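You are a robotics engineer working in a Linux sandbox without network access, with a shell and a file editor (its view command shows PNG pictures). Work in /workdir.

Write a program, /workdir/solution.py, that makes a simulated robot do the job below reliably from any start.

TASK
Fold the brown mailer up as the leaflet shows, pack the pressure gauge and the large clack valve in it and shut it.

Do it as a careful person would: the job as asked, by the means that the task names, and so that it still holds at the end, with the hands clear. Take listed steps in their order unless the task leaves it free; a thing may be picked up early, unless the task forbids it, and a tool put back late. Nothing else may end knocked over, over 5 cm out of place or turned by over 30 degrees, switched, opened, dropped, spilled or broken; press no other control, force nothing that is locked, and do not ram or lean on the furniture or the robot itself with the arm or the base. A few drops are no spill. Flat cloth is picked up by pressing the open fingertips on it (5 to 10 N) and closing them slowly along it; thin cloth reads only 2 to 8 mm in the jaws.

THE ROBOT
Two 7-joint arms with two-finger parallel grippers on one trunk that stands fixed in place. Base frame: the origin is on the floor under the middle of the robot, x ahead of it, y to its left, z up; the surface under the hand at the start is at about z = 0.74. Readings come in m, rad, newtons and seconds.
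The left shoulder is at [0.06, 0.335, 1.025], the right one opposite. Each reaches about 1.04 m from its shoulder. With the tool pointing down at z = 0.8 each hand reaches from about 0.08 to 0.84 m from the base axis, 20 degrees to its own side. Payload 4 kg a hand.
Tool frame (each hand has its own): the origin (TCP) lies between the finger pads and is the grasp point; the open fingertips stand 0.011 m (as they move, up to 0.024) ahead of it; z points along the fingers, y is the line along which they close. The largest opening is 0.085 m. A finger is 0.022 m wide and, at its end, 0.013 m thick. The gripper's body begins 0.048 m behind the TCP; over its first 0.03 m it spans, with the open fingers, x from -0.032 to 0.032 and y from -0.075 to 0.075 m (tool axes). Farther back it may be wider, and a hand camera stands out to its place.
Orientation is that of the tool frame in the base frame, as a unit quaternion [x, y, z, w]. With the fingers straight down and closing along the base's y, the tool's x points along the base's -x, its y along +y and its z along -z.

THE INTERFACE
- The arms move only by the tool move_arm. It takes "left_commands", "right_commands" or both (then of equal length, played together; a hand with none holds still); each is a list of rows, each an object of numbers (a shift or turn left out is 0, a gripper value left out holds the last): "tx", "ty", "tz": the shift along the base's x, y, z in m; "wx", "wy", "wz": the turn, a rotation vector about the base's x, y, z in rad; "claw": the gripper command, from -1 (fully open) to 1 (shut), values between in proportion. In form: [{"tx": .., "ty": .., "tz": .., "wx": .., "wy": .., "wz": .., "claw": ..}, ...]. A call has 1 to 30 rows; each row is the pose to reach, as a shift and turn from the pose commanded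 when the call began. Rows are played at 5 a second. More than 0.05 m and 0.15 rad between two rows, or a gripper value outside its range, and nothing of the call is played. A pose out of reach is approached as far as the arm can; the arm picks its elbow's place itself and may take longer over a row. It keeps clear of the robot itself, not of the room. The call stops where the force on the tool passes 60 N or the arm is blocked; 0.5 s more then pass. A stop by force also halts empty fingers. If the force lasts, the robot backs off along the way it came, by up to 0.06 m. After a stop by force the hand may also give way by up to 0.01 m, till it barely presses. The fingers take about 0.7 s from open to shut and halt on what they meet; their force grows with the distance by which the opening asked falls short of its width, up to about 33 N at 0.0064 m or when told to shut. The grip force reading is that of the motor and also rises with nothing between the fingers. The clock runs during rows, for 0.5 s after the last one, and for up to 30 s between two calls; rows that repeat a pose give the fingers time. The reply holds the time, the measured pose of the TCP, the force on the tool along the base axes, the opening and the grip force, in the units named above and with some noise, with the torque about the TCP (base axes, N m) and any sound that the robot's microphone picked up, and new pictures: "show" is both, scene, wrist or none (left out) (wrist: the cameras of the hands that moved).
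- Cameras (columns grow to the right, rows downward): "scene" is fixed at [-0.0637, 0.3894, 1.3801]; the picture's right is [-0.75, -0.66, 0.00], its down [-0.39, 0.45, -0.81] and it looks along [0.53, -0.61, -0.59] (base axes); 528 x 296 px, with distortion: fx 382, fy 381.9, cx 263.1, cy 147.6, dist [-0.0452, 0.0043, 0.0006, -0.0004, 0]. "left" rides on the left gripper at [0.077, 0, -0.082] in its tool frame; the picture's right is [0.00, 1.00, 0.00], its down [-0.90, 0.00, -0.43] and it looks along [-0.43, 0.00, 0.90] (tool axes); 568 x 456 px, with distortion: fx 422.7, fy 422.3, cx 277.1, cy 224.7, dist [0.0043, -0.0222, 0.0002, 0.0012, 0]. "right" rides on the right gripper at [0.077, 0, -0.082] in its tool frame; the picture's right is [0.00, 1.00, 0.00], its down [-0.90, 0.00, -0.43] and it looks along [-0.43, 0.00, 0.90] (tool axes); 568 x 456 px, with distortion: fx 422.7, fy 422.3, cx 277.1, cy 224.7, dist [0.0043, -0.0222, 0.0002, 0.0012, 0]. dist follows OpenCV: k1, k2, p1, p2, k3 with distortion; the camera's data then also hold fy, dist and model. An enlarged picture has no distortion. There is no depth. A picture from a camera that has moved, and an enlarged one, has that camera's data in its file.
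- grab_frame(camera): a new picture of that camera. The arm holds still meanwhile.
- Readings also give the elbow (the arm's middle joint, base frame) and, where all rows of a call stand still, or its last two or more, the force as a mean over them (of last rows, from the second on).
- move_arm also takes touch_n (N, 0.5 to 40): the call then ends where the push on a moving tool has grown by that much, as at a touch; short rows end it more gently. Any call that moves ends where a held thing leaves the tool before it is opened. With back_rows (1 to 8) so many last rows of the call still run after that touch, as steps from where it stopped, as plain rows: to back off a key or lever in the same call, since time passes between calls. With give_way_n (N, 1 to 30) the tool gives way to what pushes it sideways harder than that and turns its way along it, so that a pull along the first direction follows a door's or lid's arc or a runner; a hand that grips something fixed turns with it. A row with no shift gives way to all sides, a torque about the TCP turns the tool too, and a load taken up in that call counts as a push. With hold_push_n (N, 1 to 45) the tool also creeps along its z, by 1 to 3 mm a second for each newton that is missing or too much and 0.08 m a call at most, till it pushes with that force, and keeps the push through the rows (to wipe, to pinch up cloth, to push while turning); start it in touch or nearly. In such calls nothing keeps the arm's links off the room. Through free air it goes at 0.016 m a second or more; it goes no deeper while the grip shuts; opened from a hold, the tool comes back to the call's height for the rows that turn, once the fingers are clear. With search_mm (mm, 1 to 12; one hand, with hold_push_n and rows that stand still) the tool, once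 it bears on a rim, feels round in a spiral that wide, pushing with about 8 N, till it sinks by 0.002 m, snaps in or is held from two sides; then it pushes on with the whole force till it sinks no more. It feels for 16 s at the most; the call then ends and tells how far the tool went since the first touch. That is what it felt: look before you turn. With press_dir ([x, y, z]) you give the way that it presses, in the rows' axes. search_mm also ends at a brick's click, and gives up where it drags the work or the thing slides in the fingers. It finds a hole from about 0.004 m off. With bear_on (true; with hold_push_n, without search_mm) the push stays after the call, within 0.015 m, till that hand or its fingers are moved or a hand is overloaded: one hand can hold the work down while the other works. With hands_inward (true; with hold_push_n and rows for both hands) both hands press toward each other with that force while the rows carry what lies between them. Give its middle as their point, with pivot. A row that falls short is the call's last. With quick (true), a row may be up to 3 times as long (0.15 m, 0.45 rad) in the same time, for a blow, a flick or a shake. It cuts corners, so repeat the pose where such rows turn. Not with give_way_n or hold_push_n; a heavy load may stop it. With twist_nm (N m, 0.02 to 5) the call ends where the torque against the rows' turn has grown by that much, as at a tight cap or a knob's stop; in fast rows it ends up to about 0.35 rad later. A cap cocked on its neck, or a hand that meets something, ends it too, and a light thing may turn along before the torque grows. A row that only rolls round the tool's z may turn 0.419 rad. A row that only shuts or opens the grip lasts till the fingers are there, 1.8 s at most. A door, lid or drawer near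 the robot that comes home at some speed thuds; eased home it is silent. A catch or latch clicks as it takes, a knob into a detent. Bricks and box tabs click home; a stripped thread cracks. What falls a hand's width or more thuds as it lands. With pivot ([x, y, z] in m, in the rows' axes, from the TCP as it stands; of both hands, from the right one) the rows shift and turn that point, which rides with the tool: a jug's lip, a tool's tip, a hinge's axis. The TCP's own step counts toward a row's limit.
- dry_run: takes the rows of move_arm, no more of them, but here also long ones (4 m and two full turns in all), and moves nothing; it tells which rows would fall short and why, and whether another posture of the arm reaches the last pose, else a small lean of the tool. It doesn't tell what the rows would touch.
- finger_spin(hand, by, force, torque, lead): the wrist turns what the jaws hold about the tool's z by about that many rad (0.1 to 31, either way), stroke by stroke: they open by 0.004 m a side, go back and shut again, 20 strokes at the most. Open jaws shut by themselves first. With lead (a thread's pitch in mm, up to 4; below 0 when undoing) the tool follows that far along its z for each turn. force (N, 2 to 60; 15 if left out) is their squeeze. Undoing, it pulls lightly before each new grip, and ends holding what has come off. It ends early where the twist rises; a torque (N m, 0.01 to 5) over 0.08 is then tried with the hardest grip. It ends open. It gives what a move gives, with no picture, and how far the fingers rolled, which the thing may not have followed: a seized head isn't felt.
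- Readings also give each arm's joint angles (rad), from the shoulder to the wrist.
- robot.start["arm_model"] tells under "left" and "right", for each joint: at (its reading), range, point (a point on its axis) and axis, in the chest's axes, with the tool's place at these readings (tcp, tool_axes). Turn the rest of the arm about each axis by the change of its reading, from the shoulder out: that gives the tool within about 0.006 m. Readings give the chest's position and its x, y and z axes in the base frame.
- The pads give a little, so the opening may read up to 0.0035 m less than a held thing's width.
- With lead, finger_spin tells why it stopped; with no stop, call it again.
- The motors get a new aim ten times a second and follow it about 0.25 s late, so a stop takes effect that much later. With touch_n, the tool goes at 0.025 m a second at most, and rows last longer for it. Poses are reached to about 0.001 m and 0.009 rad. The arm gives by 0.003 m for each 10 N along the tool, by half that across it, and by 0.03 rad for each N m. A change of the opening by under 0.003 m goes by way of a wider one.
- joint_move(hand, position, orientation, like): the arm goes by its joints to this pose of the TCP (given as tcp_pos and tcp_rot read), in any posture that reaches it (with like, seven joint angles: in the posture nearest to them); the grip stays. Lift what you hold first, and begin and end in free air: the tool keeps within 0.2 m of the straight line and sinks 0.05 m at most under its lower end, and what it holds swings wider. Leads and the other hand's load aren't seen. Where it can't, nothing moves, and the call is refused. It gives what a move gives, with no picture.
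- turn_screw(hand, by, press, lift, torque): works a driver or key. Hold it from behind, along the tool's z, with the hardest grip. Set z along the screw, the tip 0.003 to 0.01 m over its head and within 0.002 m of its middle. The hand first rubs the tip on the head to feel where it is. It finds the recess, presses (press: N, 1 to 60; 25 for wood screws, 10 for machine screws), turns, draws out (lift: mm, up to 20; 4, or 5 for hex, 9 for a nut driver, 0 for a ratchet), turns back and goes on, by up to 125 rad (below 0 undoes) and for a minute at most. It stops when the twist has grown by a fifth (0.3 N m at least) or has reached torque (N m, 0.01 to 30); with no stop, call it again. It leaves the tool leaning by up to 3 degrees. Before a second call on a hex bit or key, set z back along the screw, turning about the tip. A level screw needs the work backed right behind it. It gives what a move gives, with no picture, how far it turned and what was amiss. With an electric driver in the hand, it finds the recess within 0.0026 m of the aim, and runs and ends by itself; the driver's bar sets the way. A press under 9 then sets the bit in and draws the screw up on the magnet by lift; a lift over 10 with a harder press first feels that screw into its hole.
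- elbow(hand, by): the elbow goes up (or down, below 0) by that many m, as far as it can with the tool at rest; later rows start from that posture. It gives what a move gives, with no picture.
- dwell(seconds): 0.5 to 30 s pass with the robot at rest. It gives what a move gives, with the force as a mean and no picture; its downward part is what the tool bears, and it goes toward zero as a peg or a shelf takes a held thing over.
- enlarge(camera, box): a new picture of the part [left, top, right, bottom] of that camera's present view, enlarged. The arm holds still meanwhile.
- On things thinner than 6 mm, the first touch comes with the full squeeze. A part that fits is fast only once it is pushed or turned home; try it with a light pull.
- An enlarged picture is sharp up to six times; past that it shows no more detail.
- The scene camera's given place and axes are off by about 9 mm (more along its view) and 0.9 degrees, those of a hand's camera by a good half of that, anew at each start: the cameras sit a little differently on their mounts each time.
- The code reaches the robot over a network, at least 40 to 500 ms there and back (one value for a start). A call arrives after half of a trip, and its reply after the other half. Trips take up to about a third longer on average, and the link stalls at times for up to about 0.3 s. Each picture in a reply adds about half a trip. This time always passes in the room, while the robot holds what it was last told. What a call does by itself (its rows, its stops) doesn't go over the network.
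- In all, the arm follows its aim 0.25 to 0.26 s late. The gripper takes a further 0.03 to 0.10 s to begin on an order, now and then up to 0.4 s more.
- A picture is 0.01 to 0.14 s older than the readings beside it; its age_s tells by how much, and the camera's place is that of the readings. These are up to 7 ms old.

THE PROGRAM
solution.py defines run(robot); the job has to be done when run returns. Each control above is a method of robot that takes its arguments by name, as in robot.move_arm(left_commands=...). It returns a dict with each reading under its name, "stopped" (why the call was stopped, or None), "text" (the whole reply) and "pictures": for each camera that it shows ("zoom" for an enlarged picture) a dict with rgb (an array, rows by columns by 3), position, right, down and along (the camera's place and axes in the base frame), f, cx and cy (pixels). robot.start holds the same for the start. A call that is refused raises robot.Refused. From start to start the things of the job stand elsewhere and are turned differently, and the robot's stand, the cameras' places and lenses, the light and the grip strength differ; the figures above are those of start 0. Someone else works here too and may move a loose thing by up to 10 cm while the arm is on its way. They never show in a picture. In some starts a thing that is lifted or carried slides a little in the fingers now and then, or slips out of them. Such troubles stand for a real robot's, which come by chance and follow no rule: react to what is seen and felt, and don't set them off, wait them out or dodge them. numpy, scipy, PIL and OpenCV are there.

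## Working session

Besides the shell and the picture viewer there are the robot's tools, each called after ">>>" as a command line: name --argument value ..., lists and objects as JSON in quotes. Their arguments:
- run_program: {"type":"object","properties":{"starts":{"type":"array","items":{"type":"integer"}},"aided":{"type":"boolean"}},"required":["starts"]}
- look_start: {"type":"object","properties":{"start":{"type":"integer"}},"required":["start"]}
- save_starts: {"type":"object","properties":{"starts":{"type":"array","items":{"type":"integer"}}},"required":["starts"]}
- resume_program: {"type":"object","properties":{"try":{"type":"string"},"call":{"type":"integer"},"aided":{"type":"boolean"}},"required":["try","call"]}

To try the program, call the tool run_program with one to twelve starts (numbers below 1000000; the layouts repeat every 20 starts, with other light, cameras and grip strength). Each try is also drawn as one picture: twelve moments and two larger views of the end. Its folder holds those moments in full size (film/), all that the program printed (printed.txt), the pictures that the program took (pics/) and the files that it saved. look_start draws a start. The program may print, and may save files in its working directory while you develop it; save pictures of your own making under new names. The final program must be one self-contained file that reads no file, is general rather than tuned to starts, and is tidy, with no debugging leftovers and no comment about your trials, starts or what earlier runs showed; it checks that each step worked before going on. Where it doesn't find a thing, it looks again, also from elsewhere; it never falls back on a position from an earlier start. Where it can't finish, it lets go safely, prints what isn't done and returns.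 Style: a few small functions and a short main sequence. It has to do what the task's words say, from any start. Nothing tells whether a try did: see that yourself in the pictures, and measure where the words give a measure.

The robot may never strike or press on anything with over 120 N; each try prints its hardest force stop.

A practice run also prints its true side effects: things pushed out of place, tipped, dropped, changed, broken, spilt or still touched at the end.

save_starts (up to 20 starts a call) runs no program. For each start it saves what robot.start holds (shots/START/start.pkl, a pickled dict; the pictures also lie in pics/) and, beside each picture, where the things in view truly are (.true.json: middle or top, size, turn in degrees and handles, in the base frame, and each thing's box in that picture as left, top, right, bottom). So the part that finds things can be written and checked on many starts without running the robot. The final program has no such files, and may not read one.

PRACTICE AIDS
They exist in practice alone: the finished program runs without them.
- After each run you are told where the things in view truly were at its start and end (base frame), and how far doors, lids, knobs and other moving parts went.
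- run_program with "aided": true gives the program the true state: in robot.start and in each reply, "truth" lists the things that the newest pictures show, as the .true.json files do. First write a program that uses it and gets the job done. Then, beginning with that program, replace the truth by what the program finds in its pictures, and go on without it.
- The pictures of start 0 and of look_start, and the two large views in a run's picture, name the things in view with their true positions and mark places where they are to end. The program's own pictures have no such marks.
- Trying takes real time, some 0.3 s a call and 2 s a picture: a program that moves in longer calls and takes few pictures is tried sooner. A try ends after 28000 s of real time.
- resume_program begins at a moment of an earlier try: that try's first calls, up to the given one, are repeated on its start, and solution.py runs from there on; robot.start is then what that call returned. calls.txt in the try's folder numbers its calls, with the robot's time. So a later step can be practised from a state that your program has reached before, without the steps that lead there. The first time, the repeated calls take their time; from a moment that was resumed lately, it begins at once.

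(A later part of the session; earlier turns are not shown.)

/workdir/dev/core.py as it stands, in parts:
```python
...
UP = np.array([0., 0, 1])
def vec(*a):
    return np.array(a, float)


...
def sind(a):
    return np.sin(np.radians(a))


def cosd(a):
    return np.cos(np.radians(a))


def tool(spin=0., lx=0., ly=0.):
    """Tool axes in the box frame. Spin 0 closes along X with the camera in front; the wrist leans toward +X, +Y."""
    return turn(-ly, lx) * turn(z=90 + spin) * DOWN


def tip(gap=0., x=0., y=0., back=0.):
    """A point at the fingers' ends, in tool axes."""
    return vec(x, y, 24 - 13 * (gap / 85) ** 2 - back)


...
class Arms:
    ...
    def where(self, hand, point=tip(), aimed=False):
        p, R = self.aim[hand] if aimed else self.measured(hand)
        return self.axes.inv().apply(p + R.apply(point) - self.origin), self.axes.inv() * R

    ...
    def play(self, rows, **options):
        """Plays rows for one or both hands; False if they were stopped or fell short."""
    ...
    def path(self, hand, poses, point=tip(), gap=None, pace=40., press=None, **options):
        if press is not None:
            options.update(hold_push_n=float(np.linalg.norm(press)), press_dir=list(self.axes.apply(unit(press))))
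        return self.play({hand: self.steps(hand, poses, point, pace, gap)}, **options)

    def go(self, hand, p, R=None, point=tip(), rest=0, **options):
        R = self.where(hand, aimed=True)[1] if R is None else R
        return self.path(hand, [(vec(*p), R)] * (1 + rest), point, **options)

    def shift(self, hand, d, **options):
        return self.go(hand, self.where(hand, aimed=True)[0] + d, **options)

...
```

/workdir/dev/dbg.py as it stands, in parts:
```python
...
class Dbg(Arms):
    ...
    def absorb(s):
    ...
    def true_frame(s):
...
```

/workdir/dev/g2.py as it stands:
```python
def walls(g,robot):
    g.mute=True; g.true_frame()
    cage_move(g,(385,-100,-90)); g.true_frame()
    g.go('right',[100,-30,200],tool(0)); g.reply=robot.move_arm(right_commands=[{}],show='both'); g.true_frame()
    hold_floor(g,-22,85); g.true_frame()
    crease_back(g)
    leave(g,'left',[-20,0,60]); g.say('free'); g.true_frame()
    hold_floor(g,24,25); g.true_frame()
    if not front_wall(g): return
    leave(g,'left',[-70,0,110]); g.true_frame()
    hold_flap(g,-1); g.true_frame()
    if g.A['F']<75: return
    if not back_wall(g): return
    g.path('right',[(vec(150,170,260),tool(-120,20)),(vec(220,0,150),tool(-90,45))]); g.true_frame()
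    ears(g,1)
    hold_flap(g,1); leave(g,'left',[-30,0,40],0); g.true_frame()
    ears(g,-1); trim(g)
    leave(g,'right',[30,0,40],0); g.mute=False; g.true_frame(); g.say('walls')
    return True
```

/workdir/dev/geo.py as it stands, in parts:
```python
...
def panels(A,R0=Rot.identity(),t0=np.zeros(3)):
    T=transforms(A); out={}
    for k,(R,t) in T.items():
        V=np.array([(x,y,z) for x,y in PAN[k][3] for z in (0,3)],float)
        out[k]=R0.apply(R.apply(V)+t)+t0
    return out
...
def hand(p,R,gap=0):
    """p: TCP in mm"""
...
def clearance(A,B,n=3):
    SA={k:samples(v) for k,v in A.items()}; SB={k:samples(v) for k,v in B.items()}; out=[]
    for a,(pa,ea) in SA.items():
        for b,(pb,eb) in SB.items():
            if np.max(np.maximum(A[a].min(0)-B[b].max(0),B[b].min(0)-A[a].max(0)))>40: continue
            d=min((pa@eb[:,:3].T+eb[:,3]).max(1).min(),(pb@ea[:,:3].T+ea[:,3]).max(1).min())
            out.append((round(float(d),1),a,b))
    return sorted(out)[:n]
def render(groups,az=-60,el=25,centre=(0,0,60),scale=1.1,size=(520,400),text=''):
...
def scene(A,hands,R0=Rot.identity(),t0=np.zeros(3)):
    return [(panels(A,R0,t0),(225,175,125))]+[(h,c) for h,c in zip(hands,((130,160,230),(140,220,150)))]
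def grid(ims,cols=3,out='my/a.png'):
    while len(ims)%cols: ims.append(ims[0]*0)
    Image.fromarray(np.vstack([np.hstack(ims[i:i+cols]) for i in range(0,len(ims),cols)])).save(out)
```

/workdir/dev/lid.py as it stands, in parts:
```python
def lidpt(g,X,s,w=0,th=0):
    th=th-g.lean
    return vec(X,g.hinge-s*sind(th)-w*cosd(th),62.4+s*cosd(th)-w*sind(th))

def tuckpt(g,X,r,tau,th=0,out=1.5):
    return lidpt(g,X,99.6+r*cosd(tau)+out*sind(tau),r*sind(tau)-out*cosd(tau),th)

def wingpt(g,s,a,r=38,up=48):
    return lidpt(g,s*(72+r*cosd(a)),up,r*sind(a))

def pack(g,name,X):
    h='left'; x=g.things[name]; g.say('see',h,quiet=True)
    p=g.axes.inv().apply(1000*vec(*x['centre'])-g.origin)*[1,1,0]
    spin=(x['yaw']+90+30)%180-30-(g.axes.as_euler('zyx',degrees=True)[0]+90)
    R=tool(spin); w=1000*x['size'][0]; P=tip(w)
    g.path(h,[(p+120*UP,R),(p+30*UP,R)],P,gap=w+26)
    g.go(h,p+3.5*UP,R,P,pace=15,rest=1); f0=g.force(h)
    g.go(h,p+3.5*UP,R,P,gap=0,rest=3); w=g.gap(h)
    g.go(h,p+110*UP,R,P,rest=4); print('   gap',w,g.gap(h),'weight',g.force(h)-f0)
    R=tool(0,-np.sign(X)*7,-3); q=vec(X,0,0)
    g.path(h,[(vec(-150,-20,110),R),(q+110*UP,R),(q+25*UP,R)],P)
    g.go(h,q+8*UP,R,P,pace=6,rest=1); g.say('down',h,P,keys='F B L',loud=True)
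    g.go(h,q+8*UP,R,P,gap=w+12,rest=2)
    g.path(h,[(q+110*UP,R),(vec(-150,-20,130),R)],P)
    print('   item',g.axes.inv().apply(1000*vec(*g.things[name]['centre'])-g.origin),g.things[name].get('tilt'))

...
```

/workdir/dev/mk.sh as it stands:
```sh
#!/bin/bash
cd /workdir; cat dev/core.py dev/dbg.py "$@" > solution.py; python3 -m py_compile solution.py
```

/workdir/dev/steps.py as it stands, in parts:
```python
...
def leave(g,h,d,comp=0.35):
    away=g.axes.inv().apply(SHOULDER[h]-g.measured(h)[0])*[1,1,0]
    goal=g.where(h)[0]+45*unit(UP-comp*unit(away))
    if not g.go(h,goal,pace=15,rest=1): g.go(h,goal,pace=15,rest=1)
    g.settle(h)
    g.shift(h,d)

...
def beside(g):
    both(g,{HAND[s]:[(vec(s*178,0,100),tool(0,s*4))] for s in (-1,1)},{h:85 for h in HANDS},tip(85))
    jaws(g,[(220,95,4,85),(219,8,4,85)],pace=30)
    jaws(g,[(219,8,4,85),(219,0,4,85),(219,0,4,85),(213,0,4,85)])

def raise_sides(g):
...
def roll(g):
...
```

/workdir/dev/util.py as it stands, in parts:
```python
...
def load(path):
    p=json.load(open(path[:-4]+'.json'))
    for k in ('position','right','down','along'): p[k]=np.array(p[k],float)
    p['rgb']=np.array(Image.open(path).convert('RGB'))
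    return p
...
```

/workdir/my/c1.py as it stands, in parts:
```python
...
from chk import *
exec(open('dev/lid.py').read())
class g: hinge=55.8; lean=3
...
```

View /workdir/my/a.png

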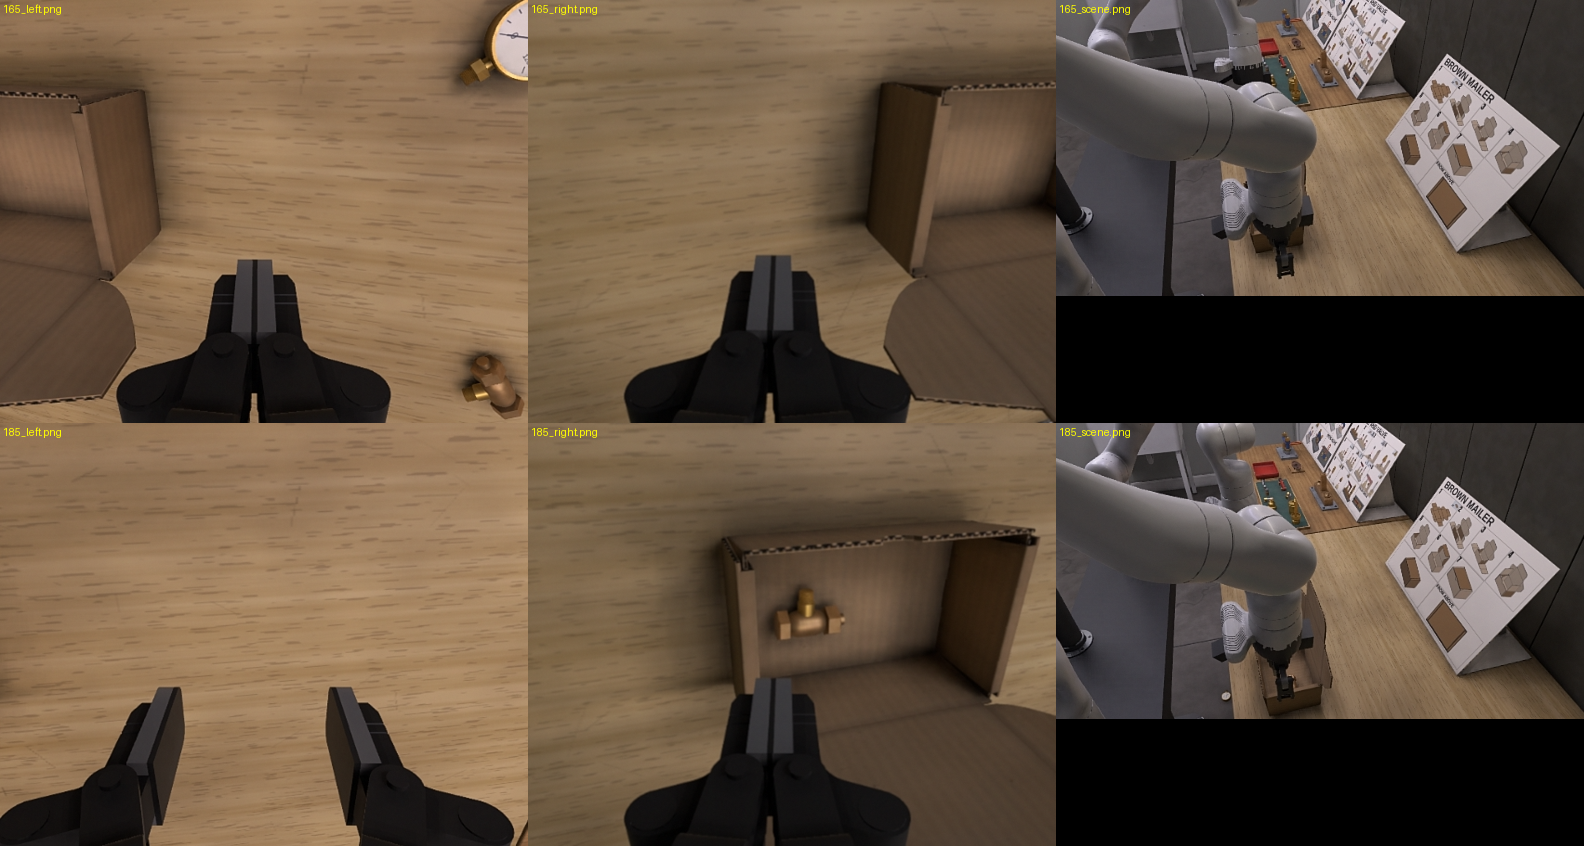

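```bash
cd /workdir
python3 - <<'E'
import json,glob,numpy as np
names=set()
for s in range(20):
    T={}
    for f in glob.glob('shots/%d/pics/*.true.json'%s):
        d=json.load(open(f)); d=d if isinstance(d,list) else d.get('things',d)
        for x in d: T[x['name']]=x
    names|={n for n in T if not n.startswith('brown mailer ')}
    def f(n): 
        x=T.get(n)
        return '(%4.0f,%4.0f,%3.0f y%4.0f)'%(*(1000*np.array(x.get('centre',x.get('top')))),x.get('yaw',0)) if x else ' '*22
    print('%2d'%s,f('brown mailer'),'G',f('pressure gauge'),'V',f('large clack valve'),'L',f('mailer leaflet'))
print(names)
E
```

```text
 0 ( 368,-149,741 y -93) G ( 497,  61,748 y  55) V ( 482, 149,749 y -31) L ( 773,-135,873 y -90)
 1 ( 433,-122,741 y-120) G ( 436, 228,748 y-113) V ( 585, 238,749 y -48) L                       
 2 ( 353,-259,741 y-111) G ( 372,  82,748 y-174) V ( 431, 149,749 y  23) L                       
 3 ( 481,-114,741 y-103) G ( 705, 145,748 y 177) V ( 428,  94,749 y -97) L                       
 4 ( 408,-259,741 y -99) G ( 456, 113,748 y-128) V ( 393,  26,749 y-164) L                       
 5 ( 456,   4,741 y-120) G ( 401, 263,748 y -79) V ( 351, 155,749 y  26) L                       
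 6 ( 345,-204,741 y -68) G ( 505,  29,748 y 154) V ( 445, 187,749 y -87) L ( 773,-165,873 y -93)
 7 ( 451,-131,741 y-124) G ( 351, 188,748 y-100) V ( 473, 128,749 y-153) L                       
 8 ( 313, -96,741 y -68) G ( 520, 157,748 y -45) V ( 390, 278,749 y  11) L ( 773,-118,873 y -91)
 9 ( 440,-117,741 y 144) G ( 433, 112,748 y-154) V ( 519,  14,749 y 178) L                       
10 ( 492,-150,741 y -96) G ( 338, 173,748 y  37) V ( 559, 204,749 y-147) L                       
11 ( 488,-144,741 y-133) G ( 561, 157,748 y-107) V ( 509, 282,749 y-173) L                       
12 ( 452,-174,741 y  -1) G ( 456, 136,748 y 130) V ( 314, 161,749 y-113) L                       
13 ( 322,-256,741 y -76) G ( 383,  17,748 y 147) V ( 477,  -2,749 y -37) L                       
14 ( 494, -77,741 y 164) G ( 422, 115,748 y-173) V ( 507, 274,749 y 156) L                       
15 ( 470, -14,741 y-147) G ( 364, 204,748 y-159) V ( 505, 202,749 y-108) L                       
16 ( 507,  86,741 y-159) G                        V ( 415, 283,749 y-162) L                       
17 ( 461, -58,741 y 178) G ( 380, 209,748 y -45) V ( 545, 113,749 y 165) L                       
18 ( 506,-248,741 y   6) G ( 479, 139,748 y -64) V ( 556, 101,749 y-138) L                       
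19 ( 379,-126,741 y-103) G ( 532, 273,748 y-160) V ( 506, 150,749 y   0) L                       
{'large clack valve', 'green t-shirt', 'pressure gauge', 'whistle bowl', 'whistle disc', 'spacer sleeve', 'copper washer', 'valve bonnet', 'mailer leaflet', 'whistle bell', 'brown mailer', 'whistle parts board', 'pivot pin'}
```

```bash
cd /workdir; cp dev/lid.py dev/lid_old.py; python3 - <<'E'
s=open('dev/lid.py').read()
a=s.index('def pack'); 
s=s[:a]+'''def pack(g,name,X,k):
    h='left'; x=g.things[name]; g.say('see',h,quiet=True)
    p=g.axes.inv().apply(1000*vec(*x['centre'])-g.origin)*[1,1,0]
    spin=(x['yaw']+90+90*k+30)%180-30-(g.axes.as_euler('zyx',degrees=True)[0]+90)
    R=tool(spin); w=1000*x['size'][k]; P=tip(w)
    g.path(h,[(p+120*UP,R),(p+30*UP,R)],P,gap=w+26)
    g.go(h,p+3.5*UP,R,P,pace=15,rest=1)
    g.go(h,p+3.5*UP,R,P,gap=0,rest=3); w=g.gap(h)
    R1=tool(0,-np.sign(X)*8,-2); q=vec(X,-3,0)
    ok=g.path(h,[(p+28*UP,R),(vec(-150,-5,28),tool(0)),(vec(-140,-5,80),tool(0)),(q+80*UP,R1),(q+25*UP,R1)],P,pace=25)
    print('   gap',w,g.gap(h),ok)
    if g.gap(h)<w-8:
        g.shift(h,[0,0,120]); g.go(h,[-200,0,200],tool(0),gap=60); g.reply=g.robot.move_arm(left_commands=[{}],show='both'); g.absorb(); return False
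    g.go(h,q+8*UP,R1,P,pace=6,rest=1); g.say('down',h,P,keys='F B L',loud=True)
    g.go(h,q+8*UP,R1,P,gap=w+8,rest=2)
    g.path(h,[(q+90*UP,R1),(vec(-150,-20,130),tool(0))],P)
    print('   item',g.axes.inv().apply(1000*vec(*g.things[name]['centre'])-g.origin),g.things[name].get('tilt'))
    return True

def flaps(g):
    K='F B L T lw rw'
    g.hinge=51.5+61*cosd(g.A['B']); g.lean=90-g.A['B']-g.A['L']
    def say(t,h): g.say(t,h,keys=K,loud=True)
    h='right'; R=tool(-90,45); p=lidpt(g,52,60); ax=R.apply(UP)
    g.path(h,[(vec(200,0,170),tool(-45,30)),(p-90*ax,R)],gap=45); g.path(h,[(p,R)]*2,pace=20); g.path(h,[(p,R)]*3,gap=0)
    h='left'; R=tool(90,-45); P=tip(60,y=34)
    g.path(h,[(vec(-190,20,170),tool(45,-30)),(wingpt(g,-1,-30)+vec(-50,0,50),R),(wingpt(g,-1,-30),R)],P,gap=60)
    g.path(h,[(wingpt(g,-1,a),R) for a in np.linspace(-22,30,8)],P)
    g.path(h,[(wingpt(g,-1,a,up=np.interp(a,[30,125],[48,43])),R) for a in np.linspace(42,125,8)],P)
    p=lidpt(g,-50,43,1)
    g.path(h,[(p,R)]*4,gap=0); say('flat',h)
    h='right'; R=tool(-90,45); p=g.where(h,aimed=True)[0]
    g.path(h,[(p,R)]*3,gap=30)
    for k in range(2):
        if g.go(h,p-100*ax,R): break
    g.path(h,[(wingpt(g,1,-35)+vec(45,0,45),R),(wingpt(g,1,-35),R)],gap=0)
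    g.path(h,[(wingpt(g,1,a),R) for a in [*np.linspace(-27,22,8),*np.linspace(34,137,8)]+[137]*14]); say('wing',h)
    g.path(h,[(wingpt(g,1,a),R) for a in np.linspace(120,45,5)]+[(lidpt(g,140,90,35),R)])
    R=tool(0,18); at=lambda t:(tuckpt(g,35,42,t,out=1.5+11*abs(cosd(t))),R)
    g.path(h,[(lidpt(g,140,190,20),tool(-45,30)),(lidpt(g,45,190,-35),R),at(-15)])
    g.path(h,[at(t) for t in [*np.linspace(-8,27,6),*np.linspace(40,112,8)]+[112]*3]); say('tuck',h)
    g.path(h,[at(t) for t in np.linspace(100,40,5)]+[(lidpt(g,50,180,20),R)]); say('off',h)
    h='left'; R=tool(90,-45); p=lidpt(g,-50,43,14)
    g.path(h,[(p,R)]*3,gap=50)
    for k in range(2):
        if g.go(h,p+vec(-90,-10,50),R,pace=15): break
    g.go(h,[-200,-20,170],tool(135,-30)); say('free',h)

def hold_wall(g):
    h='left'; R=tool(-90,-30); P=tip(30,x=11*np.sign(R.apply([1,0,0])[0]))
    g.path(h,[(vec(-150,-15,140),R),(vec(-77,-15,78),R)],P,gap=30)
    g.go(h,[-77,-15,58],R,P,touch_n=3)
    g.shift(h,[0,0,0],rest=5,press=[0,0,-18],bear_on=True); g.say('hold',h,P,keys='F B L T lw rw',loud=True)

def corner(g,th,tau,lean,G=42,back=0):
    """rear fingertip on the lid such that the front one is on the tuck"""
    d=(G-3)*cosd(180-tau-th+lean)/sind(tau)
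    return lidpt(g,15,99.6-d,-1.5-back,th),tool(-90,0,-lean)

def shut(g):
    K='F B L T lw rw'; h='right'; G=42; P=tip(G,y=G/2)
    def say(t): g.say(t,h,P,keys=K,loud=True)
    g.hinge=54; g.lean=0
    p,R=corner(g,-3,110,-8,back=7)
    g.path(h,[(p+65*UP,R)]*2,P,gap=G); g.path(h,[(p,R)]*2,P,pace=8); say('caged')
    at=lambda th:corner(g,th,110,np.interp(th,[0,55],[-8,20]))
    for lo,hi in ((0,25),(28,50),(52,59),(61,66)):
        g.path(h,[at(th) for th in np.arange(lo,hi+1,2.5)]+[at(hi)],P,pace=8); say('th%d'%hi)
    p=at(66)[0]; R=tool(-90)
    g.path(h,[(p,R)]*2,P,pace=8); say('upright')
    rows=[]
    for gap in (50,58,66,75,85): rows+=[(g.origin+g.axes.apply(p-R.apply(tip(gap,y=gap/2))),g.axes*R,gap)]
    for k in range(2):
        if g.play({h:rows}): break
        rows=rows[-1:]*3
    P=tip(85,y=42.5); say('opened')
    g.path(h,[(lidpt(g,15,s,-1.5,th),R) for th,s in ((70,64),(74,66),(78,68),(82,70),(82,70))],P,pace=4,gap=85); say('82')
    g.go(h,[15,-18,61],R,P,pace=3,touch_n=12); say('down')
    g.reply=g.robot.dwell(seconds=6); say('dwelt')
    g.go(h,[15,-18,72],R,P,pace=3,rest=3); say('eased')
    g.go(h,[15,-18,130],R,P,pace=10,rest=3); say('off')
    leave(g,'left',[-30,0,40],0)
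    g.go(h,[60,60,200],tool(0)); g.reply=g.robot.dwell(seconds=5); g.reply=g.robot.move_arm(right_commands=[{}]*5,show='both'); say('end')
'''
open('dev/lid.py','w').write(s)
E
cat > dev/g3.py <<'E'
def run(robot):
    g=Dbg(robot)
    if not walls(g,robot): return
    g.mute=True; beside(g); raise_sides(g)
    if not roll(g): return
    g.reply=robot.move_arm(left_commands=[{}],right_commands=[{}],show='both'); g.true_frame()
    for name,X,k in (('large clack valve',27,1),('pressure gauge',-25,0)):
        for t in range(2):
            if g.things[name]['centre'][2]<0.7 or pack(g,name,X,k): break
    g.reply=robot.move_arm(left_commands=[{}],right_commands=[{}],show='both'); g.true_frame()
    flaps(g); g.true_frame(); hold_wall(g); shut(g)
E
cat > my/c2.py <<'E'
import sys; sys.path.insert(0,'dev')
from geo import *
exec(open('dev/core.py').read()); exec(open('dev/lid.py').read())
class G: hinge=51.5; lean=0
g=G()
R=tool(-90,-30); P=tip(30,x=11*np.sign(R.apply([1,0,0])[0])); hl=hand(vec(-77,-15,68.5)-R.apply(P),R,30)
ims=[]
for th in (0,25,50,59,66):
    p,R=corner(g,th,110,np.interp(th,[0,55],[-8,20])); hr=hand(p-R.apply(tip(42,y=21)),R,42)
    A=dict(F=86,B=90,L=th,T=110,lw=103,rw=86,lo=90,ro=90,lt=90,rt=90,li=90,ri=90,lfe=90,rfe=90,lbe=90,rbe=90); Pn=panels(A)
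    print(th,clearance(hl,Pn,4),clearance(hr,Pn,4),clearance(hl,hr,1))
    ims.append(render(scene(A,[hl,hr]),-20 if th!=59 else -80,15,centre=(0,0,110),scale=1.3))
grid(ims)
E
python3 my/c2.py
```

```text
0 [(0.5, 'pad+', 'lt'), (0.5, 'pad-', 'lt'), (1.0, 'pad+', 'lo'), (1.0, 'pad-', 'lo')] [(-0.9, 'pad-', 'T'), (-0.0, 'pad+', 'L'), (2.6, 'pad+', 'T'), (6.9, 'back-', 'T')] [(42.0, 'block', 'cam')]
25 [(0.5, 'pad+', 'lt'), (0.5, 'pad-', 'lt'), (1.0, 'pad+', 'lo'), (1.0, 'pad-', 'lo')] [(-0.3, 'pad-', 'T'), (-0.1, 'pad+', 'L'), (7.0, 'pad+', 'T'), (7.2, 'back-', 'T')] [(25.6, 'block', 'cam')]
50 [(0.5, 'pad+', 'lt'), (0.5, 'pad-', 'lt'), (1.0, 'pad+', 'lo'), (1.0, 'pad-', 'lo')] [(-0.2, 'pad+', 'L'), (0.2, 'pad-', 'T'), (7.2, 'back-', 'T'), (9.0, 'back+', 'L')] [(16.9, 'block', 'cam')]
59 [(0.5, 'pad+', 'lt'), (0.5, 'pad-', 'lt'), (1.0, 'pad+', 'lo'), (1.0, 'pad-', 'lo')] [(-0.2, 'pad+', 'L'), (0.4, 'pad-', 'T'), (9.0, 'back+', 'L'), (9.5, 'back-', 'T')] [(13.3, 'block', 'cam')]
66 [(0.5, 'pad+', 'lt'), (0.5, 'pad-', 'lt'), (1.0, 'pad+', 'lo'), (1.0, 'pad-', 'lo')] [(-0.2, 'pad+', 'L'), (0.6, 'pad-', 'T'), (7.6, 'pad-', 'F'), (9.0, 'back+', 'L')] [(14.8, 'block', 'cam')]
```

View /workdir/my/a.png

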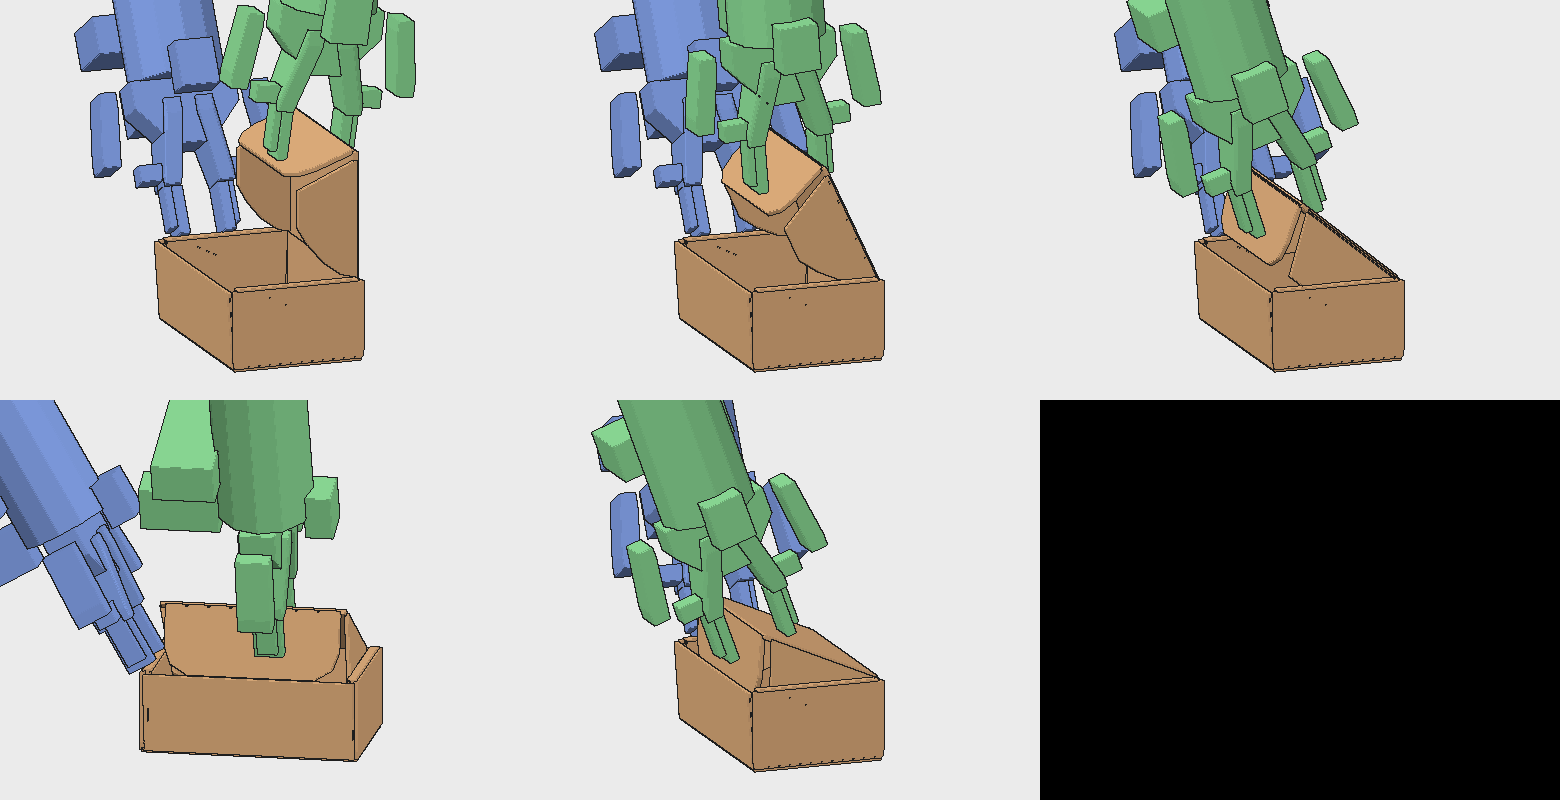

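```bash
cd /workdir; sed -i 's/lidpt(g,15,/lidpt(g,32,/g; s/\[15,-18,/[32,-18,/g' dev/lid.py; sed -i "/if s<0 and i==5: print/d" dev/steps.py; dev/mk.sh dev/steps.py dev/lid.py dev/g2.py dev/g3.py
```

```text
(no output)
```

>>> run_program --starts '[10,19,1]' --aided true

```text
start 10: the program ran to its end; ended at 436 s after 185 calls; force stops 0; side effects: none; picture: runs/059_start10/film.png
truly, at the start (base frame, m): brown mailer middle [0.492, -0.15, 0.741], turned -96.0 degrees; pressure gauge middle [0.338, 0.173, 0.748], turned 37.0 degrees; brown mailer inside top [0.496, -0.151, 0.743], turned -96.0 degrees; large clack valve middle [0.559, 0.204, 0.749], turned -147.0 degrees; brown mailer back wall middle [0.574, -0.158, 0.741], turned to -0.0 degrees (shut 90.0, open 0.0); whistle bowl middle [0.577, 0.395, 0.799], turned -90.0 degrees; brown mailer right outer wall middle [0.481, -0.264, 0.741], turned to -0.0 degrees (shut 90.0, open 0.0); brown mailer right back ear middle [0.562, -0.26, 0.741], turned to 0.0 degrees (shut 90.0, open 0.0); whistle disc middle [0.509, 0.393, 0.758], turned -90.0 degrees; brown mailer front wall middle [0.411, -0.142, 0.741], turned to 0.0 degrees (shut 90.0, open 0.0); brown mailer right wall top middle [0.478, -0.298, 0.741], turned to -0.0 degrees (shut 90.0, open 0.0); brown mailer right front ear middle [0.402, -0.244, 0.741], turned to -0.0 degrees (shut 90.0, open 0.0); brown mailer right inner wall middle [0.474, -0.33, 0.741], turned to -0.0 degrees (shut 90.0, open 0.0); brown mailer left inner wall middle [0.51, 0.03, 0.741], turned to -0.0 degrees (shut 90.0, open 0.0); brown mailer lid middle [0.654, -0.166, 0.741], turned to -0.0 degrees (shut 90.0, open 0.0); brown mailer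 right lid wing middle [0.645, -0.26, 0.741], turned to 0.0 degrees (shut 90.0, open 0.0)
truly, at the end (base frame, m): brown mailer middle [0.42, -0.118, 0.741], turned -91.0 degrees; pressure gauge middle [0.416, -0.096, 0.751], turned -90.0 degrees; brown mailer inside top [0.424, -0.118, 0.743], turned -91.0 degrees; large clack valve middle [0.413, -0.154, 0.752], turned -177.0 degrees; brown mailer left wall top middle [0.421, -0.038, 0.803], turned to 84.4 degrees (shut 90.0, open 0.0); brown mailer left outer wall middle [0.421, -0.034, 0.772], turned to 89.6 degrees (shut 90.0, open 0.0); brown mailer left lid wing middle [0.422, -0.051, 0.779], turned to 103.3 degrees (shut 90.0, open 0.0); brown mailer left front ear middle [0.389, -0.037, 0.773], turned to 89.4 degrees (shut 90.0, open 0.0); brown mailer left inner wall middle [0.421, -0.042, 0.774], turned to 94.9 degrees (shut 90.0, open 0.0); brown mailer lid middle [0.42, -0.118, 0.8], turned to 91.3 degrees (shut 90.0, open 0.0); brown mailer right wall top middle [0.419, -0.198, 0.802], turned to 94.0 degrees (shut 90.0, open 0.0); brown mailer front wall middle [0.365, -0.117, 0.772], turned to 84.7 degrees (shut 90.0, open 0.0); brown mailer back wall middle [0.471, -0.119, 0.772], turned to 91.3 degrees (shut 90.0, open 0.0); brown mailer right lid wing middle [0.42, -0.19, 0.778], turned to 89.0 degrees (shut 90.0, open 0.0); brown mailer right inner wall middle [0.419, -0.194, 0.772], turned to 85.3 degrees (shut 90.0, open 0.0); brown mailer right outer wall middle [0.419, -0.201, 0.772], turned to 89.6 degrees (shut 90.0, open 0.0)
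truly, parts that move: brown mailer back wall turns from 90 (shut) to 0 (open) degrees: -0 at the start, -0 to 148.3 on the way, 91.3 at the end; brown mailer right outer wall turns from 90 (shut) to 0 (open) degrees: -0 at the start, -0 to 90.4 on the way, 89.6 at the end; brown mailer right back ear turns from 90 (shut) to 0 (open) degrees: 0 at the start, -27.8 to 151.4 on the way, 89.4 at the end; brown mailer front wall turns from 90 (shut) to 0 (open) degrees: 0 at the start, -0.1 to 148 on the way, 84.7 at the end; brown mailer right wall top turns from 90 (shut) to 0 (open) degrees: -0 at the start, -1 to 97.6 on the way, 94 at the end; brown mailer right front ear turns from 90 (shut) to 0 (open) degrees: -0 at the start, -32.4 to 149.6 on the way, 89.4 at the end; brown mailer right inner wall turns from 90 (shut) to 0 (open) degrees: -0 at the start, -0 to 106.3 on the way, 85.3 at the end; brown mailer left inner wall turns from 90 (shut) to 0 (open) degrees: -0 at the start, -0.7 to 99.8 on the way, 94.9 at the end
=86 ro=90 rt=75 ri=106 t288 box 3,2,1/0
#71 open -190.2,128.9/0.0 f-0.0,0.2 91.0,7.1/22.3 f-0.5,-0.6 | F=86 B=86 ro=90 rt=78 ri=101 t290 box 5,2,-0/0
   TEXT heard: click
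#72 seat t294 c125 r 80,-8,63.4 f 0.4,-0.3,10.1 | B=86 F=86 ri=89 ro=90 rt=90 box 5,2,-0/0/0
   gap 33.5 33.5 True
#74 down t310 c132 l 27,-3,10.2 f -0.5,0.4,2.6 | B=86 F=86 L=0 box 1,-0,-0/0/0
   item [30.  -4.2 12. ] 0
   gap 37.900000000000006 37.900000000000006 True
#76 down t329 c139 l -25,-3,8.4 f 0.6,0.5,0.2 | B=86 F=86 L=0 box -1,-1,-0/0/0
   item [-28.   -2.4  11. ] 0
#77 flat t352 c148 l -50,62,105.3 f 0.4,0.8,-0.1 | B=86 F=85 L=4 T=1 lw=172 rw=0 box -1,9,1/0/0
#78 wing t362 c152 r 45,37,112.5 f 3.9,-0.9,0.2 | B=86 F=86 L=2 T=1 lw=172 rw=144 box 1,12,1/4/0
#79 tuck t372 c155 r 36,27,158.1 f -0.1,1.1,5.3 | B=86 F=86 L=4 T=1 lw=172 rw=80 box -1,7,1/-1/0
#80 off t374 c156 r 51,58,243.8 f 0.1,-0.5,-0.5 | B=86 F=86 L=3 T=1 lw=172 rw=80 box -0,9,1/1/0
#81 free t379 c159 l -199,-20,170.8 f 0.5,-0.8,0.0 | B=86 F=84 L=1 T=1 lw=104 rw=80 box 2,8,-0/0/0
#82 hold t388 c162 l -76,-14,68.5 f -1.4,-1.4,17.6 | B=86 F=86 L=1 T=1 lw=104 rw=80 box 0,0,-0/-0/0
#83 caged t394 c164 r 33,67,145.0 f 0.4,-0.4,3.7 | B=86 F=86 L=2 T=1 lw=104 rw=80 box 0,0,-0/-0/0
#84 th25 t397 c165 r 33,25,130.8 f 0.1,0.8,2.4 | B=91 F=86 L=20 T=1 lw=103 rw=80 box 0,0,-0/-0/0
#85 th50 t400 c166 r 33,4,107.5 f -0.2,0.1,2.7 | B=93 F=86 L=45 T=1 lw=103 rw=88 box 0,0,-0/-0/0
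#86 th59 t402 c167 r 33,-0,98.6 f -0.7,-2.1,4.2 | B=93 F=86 L=54 T=1 lw=103 rw=88 box 0,0,-0/-0/0
#87 th66 t403 c168 r 33,-3,90.9 f 0.3,-3.0,4.5 | B=93 F=86 L=61 T=1 lw=103 rw=88 box 0,0,-0/-0/0
   stopped: stopped in row 4 (right hand): the held thing left the tool; the commanded 
#88 upright t405 c169 r 33,-2,92.0 f 0.8,0.1,0.6 | B=93 F=86 L=61 T=1 lw=103 rw=88 box 0,0,-0/-0/0
#89 opened t407 c170 r 32,0,90.0 f 1.0,3.0,2.2 | B=91 F=85 L=60 T=1 lw=103 rw=88 box 0,-1,-0/-0/0
#90 82 t409 c171 r 31,-14,74.3 f 0.2,1.8,1.7 | B=93 F=85 L=79 T=1 lw=103 rw=89 box 1,-1,-0/-1/0
#91 down t411 c172 r 32,-18,61.0 f 0.1,0.6,1.8 | B=93 F=85 L=91 T=1 lw=103 rw=89 box 1,-1,-0/-1/0
#92 dwelt t418 c172 r 31,-18,60.9 f 0.1,-1.1,0.9 | B=93 F=85 L=91 T=1 lw=103 rw=89 box 1,-1,-0/-1/0
#93 eased t420 c173 r 31,-17,71.9 f 0.3,-0.6,0.9 | B=93 F=85 L=91 T=1 lw=103 rw=89 box 1,-1,-0/-1/0
#94 off t422 c174 r 32,-18,129.3 f 0.3,0.2,0.5 | B=91 F=85 L=91 T=1 lw=103 rw=89 box 1,-1,-0/-1/0
#95 end t436 c177 r 18,61,212.9 f -0.1,-0.2,-0.6 | B=91 F=85 L=91 T=1 lw=103 rw=89 box 1,-1,-0/-1/0

start 19: the program crashed; ended at 138 s after 57 calls; force stops 0; side effects: mailer left inner is still touched; picture: runs/059_start19/film.png
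truly, at the start (base frame, m): brown mailer middle [0.379, -0.126, 0.741], turned -103.0 degrees; pressure gauge middle [0.532, 0.273, 0.748], turned -160.0 degrees; brown mailer inside top [0.383, -0.127, 0.743], turned -103.0 degrees; large clack valve middle [0.506, 0.15, 0.749], turned 0.0 degrees; whistle bowl middle [0.527, 0.395, 0.799], turned -90.0 degrees; brown mailer lid middle [0.537, -0.164, 0.741], turned to -0.0 degrees (shut 90.0, open 0.0); brown mailer back wall middle [0.459, -0.145, 0.741], turned to -0.0 degrees (shut 90.0, open 0.0); brown mailer right lid wing middle [0.515, -0.256, 0.741], turned to 0.0 degrees (shut 90.0, open 0.0); brown mailer tuck flap middle [0.612, -0.182, 0.741], turned to -0.0 degrees (shut 90.0, open 0.0); brown mailer left lid wing middle [0.559, -0.072, 0.741], turned to 0.0 degrees (shut 90.0, open 0.0); brown mailer right back ear middle [0.434, -0.244, 0.741], turned to 0.0 degrees (shut 90.0, open 0.0); brown mailer left back ear middle [0.481, -0.045, 0.741], turned to 0.0 degrees (shut 90.0, open 0.0); whistle disc middle [0.459, 0.393, 0.758], turned -90.0 degrees; whistle bell middle [0.533, 0.465, 0.773], turned -90.0 degrees; copper washer middle [0.463, 0.45, 0.759], turned -90.0 degrees; brown mailer right outer wall middle [0.353, -0.237, 0.741], turned to -0.0 degrees (shut 90.0, open 0.0)
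truly, at the end (base frame, m): brown mailer middle [0.384, -0.111, 0.742], turned -99.0 degrees; pressure gauge middle [0.532, 0.273, 0.748], turned -160.0 degrees; brown mailer inside top [0.388, -0.112, 0.743], turned -99.0 degrees; large clack valve middle [0.506, 0.15, 0.749], turned 0.0 degrees; brown mailer left wall top middle [0.406, 0.035, 0.741], turned to -1.0 degrees (shut 90.0, open 0.0); brown mailer left inner wall middle [0.41, 0.068, 0.741], turned to 1.7 degrees (shut 90.0, open 0.0); brown mailer left outer wall middle [0.401, 0.002, 0.742], turned to -0.6 degrees (shut 90.0, open 0.0); brown mailer right inner wall middle [0.357, -0.29, 0.742], turned to 0.1 degrees (shut 90.0, open 0.0); brown mailer left back ear middle [0.479, -0.022, 0.742], turned to 0.2 degrees (shut 90.0, open 0.0); brown mailer right wall top middle [0.362, -0.257, 0.742], turned to 0.2 degrees (shut 90.0, open 0.0); brown mailer right front ear middle [0.303, -0.202, 0.767], turned to -12.7 degrees (shut 90.0, open 0.0); brown mailer right outer wall middle [0.367, -0.224, 0.742], turned to -0.1 degrees (shut 90.0, open 0.0); brown mailer right back ear middle [0.448, -0.224, 0.742], turned to 0.1 degrees (shut 90.0, open 0.0); brown mailer front wall middle [0.322, -0.102, 0.77], turned to 70.0 degrees (shut 90.0, open 0.0); brown mailer left lid wing middle [0.557, -0.042, 0.753], turned to 0.3 degrees (shut 90.0, open 0.0); brown mailer back wall middle [0.465, -0.123, 0.742], turned to -0.3 degrees (shut 90.0, open 0.0)
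truly, parts that move: brown mailer lid turns from 90 (shut) to 0 (open) degrees: -0 at the start, -0 to 44.7 on the way, 13 at the end; brown mailer back wall turns from 90 (shut) to 0 (open) degrees: -0 at the start, -1.4 to 12 on the way, -0.3 at the end; brown mailer right lid wing turns from 90 (shut) to 0 (open) degrees: 0 at the start, 0 to 0.1 on the way, 0.1 at the end; brown mailer tuck flap turns from 90 (shut) to 0 (open) degrees: -0 at the start, -0 to 6.8 on the way, 0.3 at the end; brown mailer left lid wing turns from 90 (shut) to 0 (open) degrees: 0 at the start, 0 to 0.3 on the way, 0.3 at the end; brown mailer right back ear turns from 90 (shut) to 0 (open) degrees: 0 at the start, 0 to 0.2 on the way, 0.1 at the end; brown mailer left back ear turns from 90 (shut) to 0 (open) degrees: 0 at the start, 0 to 0.2 on the way, 0.2 at the end; brown mailer right outer wall turns from 90 (shut) to 0 (open) degrees: -0 at the start, -0.1 to 0.1 on the way, -0.1 at the end
#14 stop from 146 t70 c31 r 56,-9,30.3 f 1.8,-7.0,7.7 | F=147 lfe=-28 rfe=-28 box 0,0,-0/0/0
#15 off t73 c32 r 56,-83,91.0 f -0.0,0.1,-0.4 | F=87 lfe=-13 rfe=-13 box 0,0,-0/0/0
#23 stop from 148 t115 c47 r -22,11,28.8 f -0.3,-0.1,0.2 | F=87 L=13 lfe=-13 li=2 rfe=-13 box 1,-2,2/-1/0
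#24 off t118 c48 r -38,171,260.0 f -0.8,0.8,-0.3 | F=87 L=13 lfe=-13 li=2 rfe=-13 box 1,-2,2/-1/0
   TEXT the right upper arm leant on something, up to 68 N
   stopped: stopped in row 4 (right hand): the arm was blocked (upper arm on something 
#26 ear b t135 c52 r 49,-30,15.0 f -0.0,0.9,0.9 | B=-0 F=64 rbe=0 rfe=-13 box -0,0,1/-0/0
Traceback (most recent call last):
  File "solution.py", line 512, in run
    if not walls(g,robot): return
           ~~~~~^^^^^^^^^
  File "solution.py", line 505, in walls
    ears(g,1)
    ~~~~^^^^^
  File "solution.py", line 308, in ears
    ear(g,s,-1); ear(g,s,1)
    ~~~^^^^^^^^
  File "solution.py", line 304, in ear
    assert g.A[h[0]+'fb'[e>0]+'e']>60
           ^^^^^^^^^^^^^^^^^^^^^^^^^^
AssertionError

start 1: the program crashed; ended at 149 s after 57 calls; force stops 0; side effects: mailer left inner is still touched; picture: runs/059_start1/film.png
truly, at the start (base frame, m): brown mailer middle [0.433, -0.122, 0.741], turned -120.0 degrees; pressure gauge middle [0.436, 0.228, 0.748], turned -113.0 degrees; brown mailer inside top [0.436, -0.124, 0.743], turned -120.0 degrees; large clack valve middle [0.585, 0.238, 0.749], turned -48.0 degrees; whistle bowl middle [0.527, 0.395, 0.799], turned -90.0 degrees; whistle disc middle [0.459, 0.393, 0.758], turned -90.0 degrees; whistle bell middle [0.533, 0.465, 0.773], turned -90.0 degrees; brown mailer back wall middle [0.503, -0.163, 0.741], turned to -0.0 degrees (shut 90.0, open 0.0); brown mailer lid middle [0.573, -0.204, 0.741], turned to -0.0 degrees (shut 90.0, open 0.0); copper washer middle [0.463, 0.45, 0.759], turned -90.0 degrees; brown mailer left back ear middle [0.554, -0.074, 0.741], turned to 0.0 degrees (shut 90.0, open 0.0); brown mailer right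 back ear middle [0.45, -0.251, 0.741], turned to 0.0 degrees (shut 90.0, open 0.0); brown mailer left lid wing middle [0.62, -0.123, 0.741], turned to 0.0 degrees (shut 90.0, open 0.0); brown mailer right lid wing middle [0.525, -0.285, 0.741], turned to 0.0 degrees (shut 90.0, open 0.0); brown mailer tuck flap middle [0.639, -0.243, 0.741], turned to -0.0 degrees (shut 90.0, open 0.0); brown mailer left outer wall middle [0.49, -0.023, 0.741], turned to -0.0 degrees (shut 90.0, open 0.0)
truly, at the end (base frame, m): brown mailer middle [0.419, -0.111, 0.742], turned -106.0 degrees; pressure gauge middle [0.436, 0.228, 0.748], turned -113.0 degrees; brown mailer inside top [0.422, -0.112, 0.743], turned -106.0 degrees; large clack valve middle [0.585, 0.238, 0.749], turned -48.0 degrees; brown mailer left wall top middle [0.46, 0.032, 0.741], turned to -1.4 degrees (shut 90.0, open 0.0); brown mailer left inner wall middle [0.469, 0.063, 0.741], turned to 1.7 degrees (shut 90.0, open 0.0); brown mailer left outer wall middle [0.45, -0.001, 0.742], turned to -0.1 degrees (shut 90.0, open 0.0); brown mailer left back ear middle [0.502, -0.029, 0.77], turned to -11.8 degrees (shut 90.0, open 0.0); brown mailer left front ear middle [0.383, 0.006, 0.767], turned to -13.4 degrees (shut 90.0, open 0.0); brown mailer right inner wall middle [0.368, -0.284, 0.742], turned to 0.2 degrees (shut 90.0, open 0.0); brown mailer right wall top middle [0.378, -0.253, 0.742], turned to -0.2 degrees (shut 90.0, open 0.0); brown mailer right front ear middle [0.327, -0.19, 0.767], turned to -13.1 degrees (shut 90.0, open 0.0); brown mailer right outer wall middle [0.387, -0.22, 0.742], turned to 0.1 degrees (shut 90.0, open 0.0); brown mailer right lid wing middle [0.447, -0.217, 0.852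], turned to 0.1 degrees (shut 90.0, open 0.0); brown mailer right back ear middle [0.446, -0.225, 0.77], turned to -11.8 degrees (shut 90.0, open 0.0); brown mailer back wall middle [0.47, -0.125, 0.772], turned to 87.0 degrees (shut 90.0, open 0.0)
truly, parts that move: brown mailer back wall turns from 90 (shut) to 0 (open) degrees: -0 at the start, -0 to 148 on the way, 87 at the end; brown mailer lid turns from 90 (shut) to 0 (open) degrees: -0 at the start, -0.2 to 10.5 on the way, 0.6 at the end; brown mailer left back ear turns from 90 (shut) to 0 (open) degrees: 0 at the start, -27.8 to 0.5 on the way, -11.8 at the end; brown mailer right back ear turns from 90 (shut) to 0 (open) degrees: 0 at the start, -27.8 to 0.1 on the way, -11.8 at the end; brown mailer left lid wing turns from 90 (shut) to 0 (open) degrees: 0 at the start, 0 to 0.5 on the way, 0.4 at the end; brown mailer right lid wing turns from 90 (shut) to 0 (open) degrees: 0 at the start, 0 to 0.1 on the way, 0.1 at the end; brown mailer tuck flap turns from 90 (shut) to 0 (open) degrees: -0 at the start, -0 to 3.2 on the way, 1.1 at the end; brown mailer left outer wall turns from 90 (shut) to 0 (open) degrees: -0 at the start, -0.3 to 4.9 on the way, -0.1 at the end
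#14 stop from 145 t76 c31 r 54,-9,29.8 f 0.8,-7.0,7.9 | B=15 F=147 lfe=-29 rfe=-29 box 0,1,-0/0/0
#15 off t78 c32 r 54,-83,92.6 f 0.5,0.1,-0.2 | B=15 F=88 lfe=-14 rfe=-14 box 0,1,-0/0/0
#23 stop from 140 t126 c47 r -22,10,29.0 f 2.4,2.2,9.5 | B=148 F=87 lbe=-28 lfe=-14 li=2 rbe=-28 rfe=-14 box -0,-0,-0/0/0
#24 off t130 c48 r -39,170,261.5 f -0.4,-0.3,0.3 | B=87 F=87 lbe=-12 lfe=-14 li=2 rbe=-12 rfe=-14 box -0,-0,1/0/0
   TEXT right hand out of reach, approached as far as the arm can: row 4 (row 4: joint 4 at its end (1 is at the shoulder); short by 0.019 m and 0.0 rad)
#26 ear b t145 c52 r 49,-29,14.1 f 0.0,0.6,1.0 | B=87 F=65 rbe=-12 rfe=-13 box -1,0,1/0/0
Traceback (most recent call last):
  File "solution.py", line 512, in run
    if not walls(g,robot): return
           ~~~~~^^^^^^^^^
  File "solution.py", line 505, in walls
    ears(g,1)
    ~~~~^^^^^
  File "solution.py", line 308, in ears
    ear(g,s,-1); ear(g,s,1)
    ~~~^^^^^^^^
  File "solution.py", line 304, in ear
    assert g.A[h[0]+'fb'[e>0]+'e']>60
           ^^^^^^^^^^^^^^^^^^^^^^^^^^
AssertionError
```

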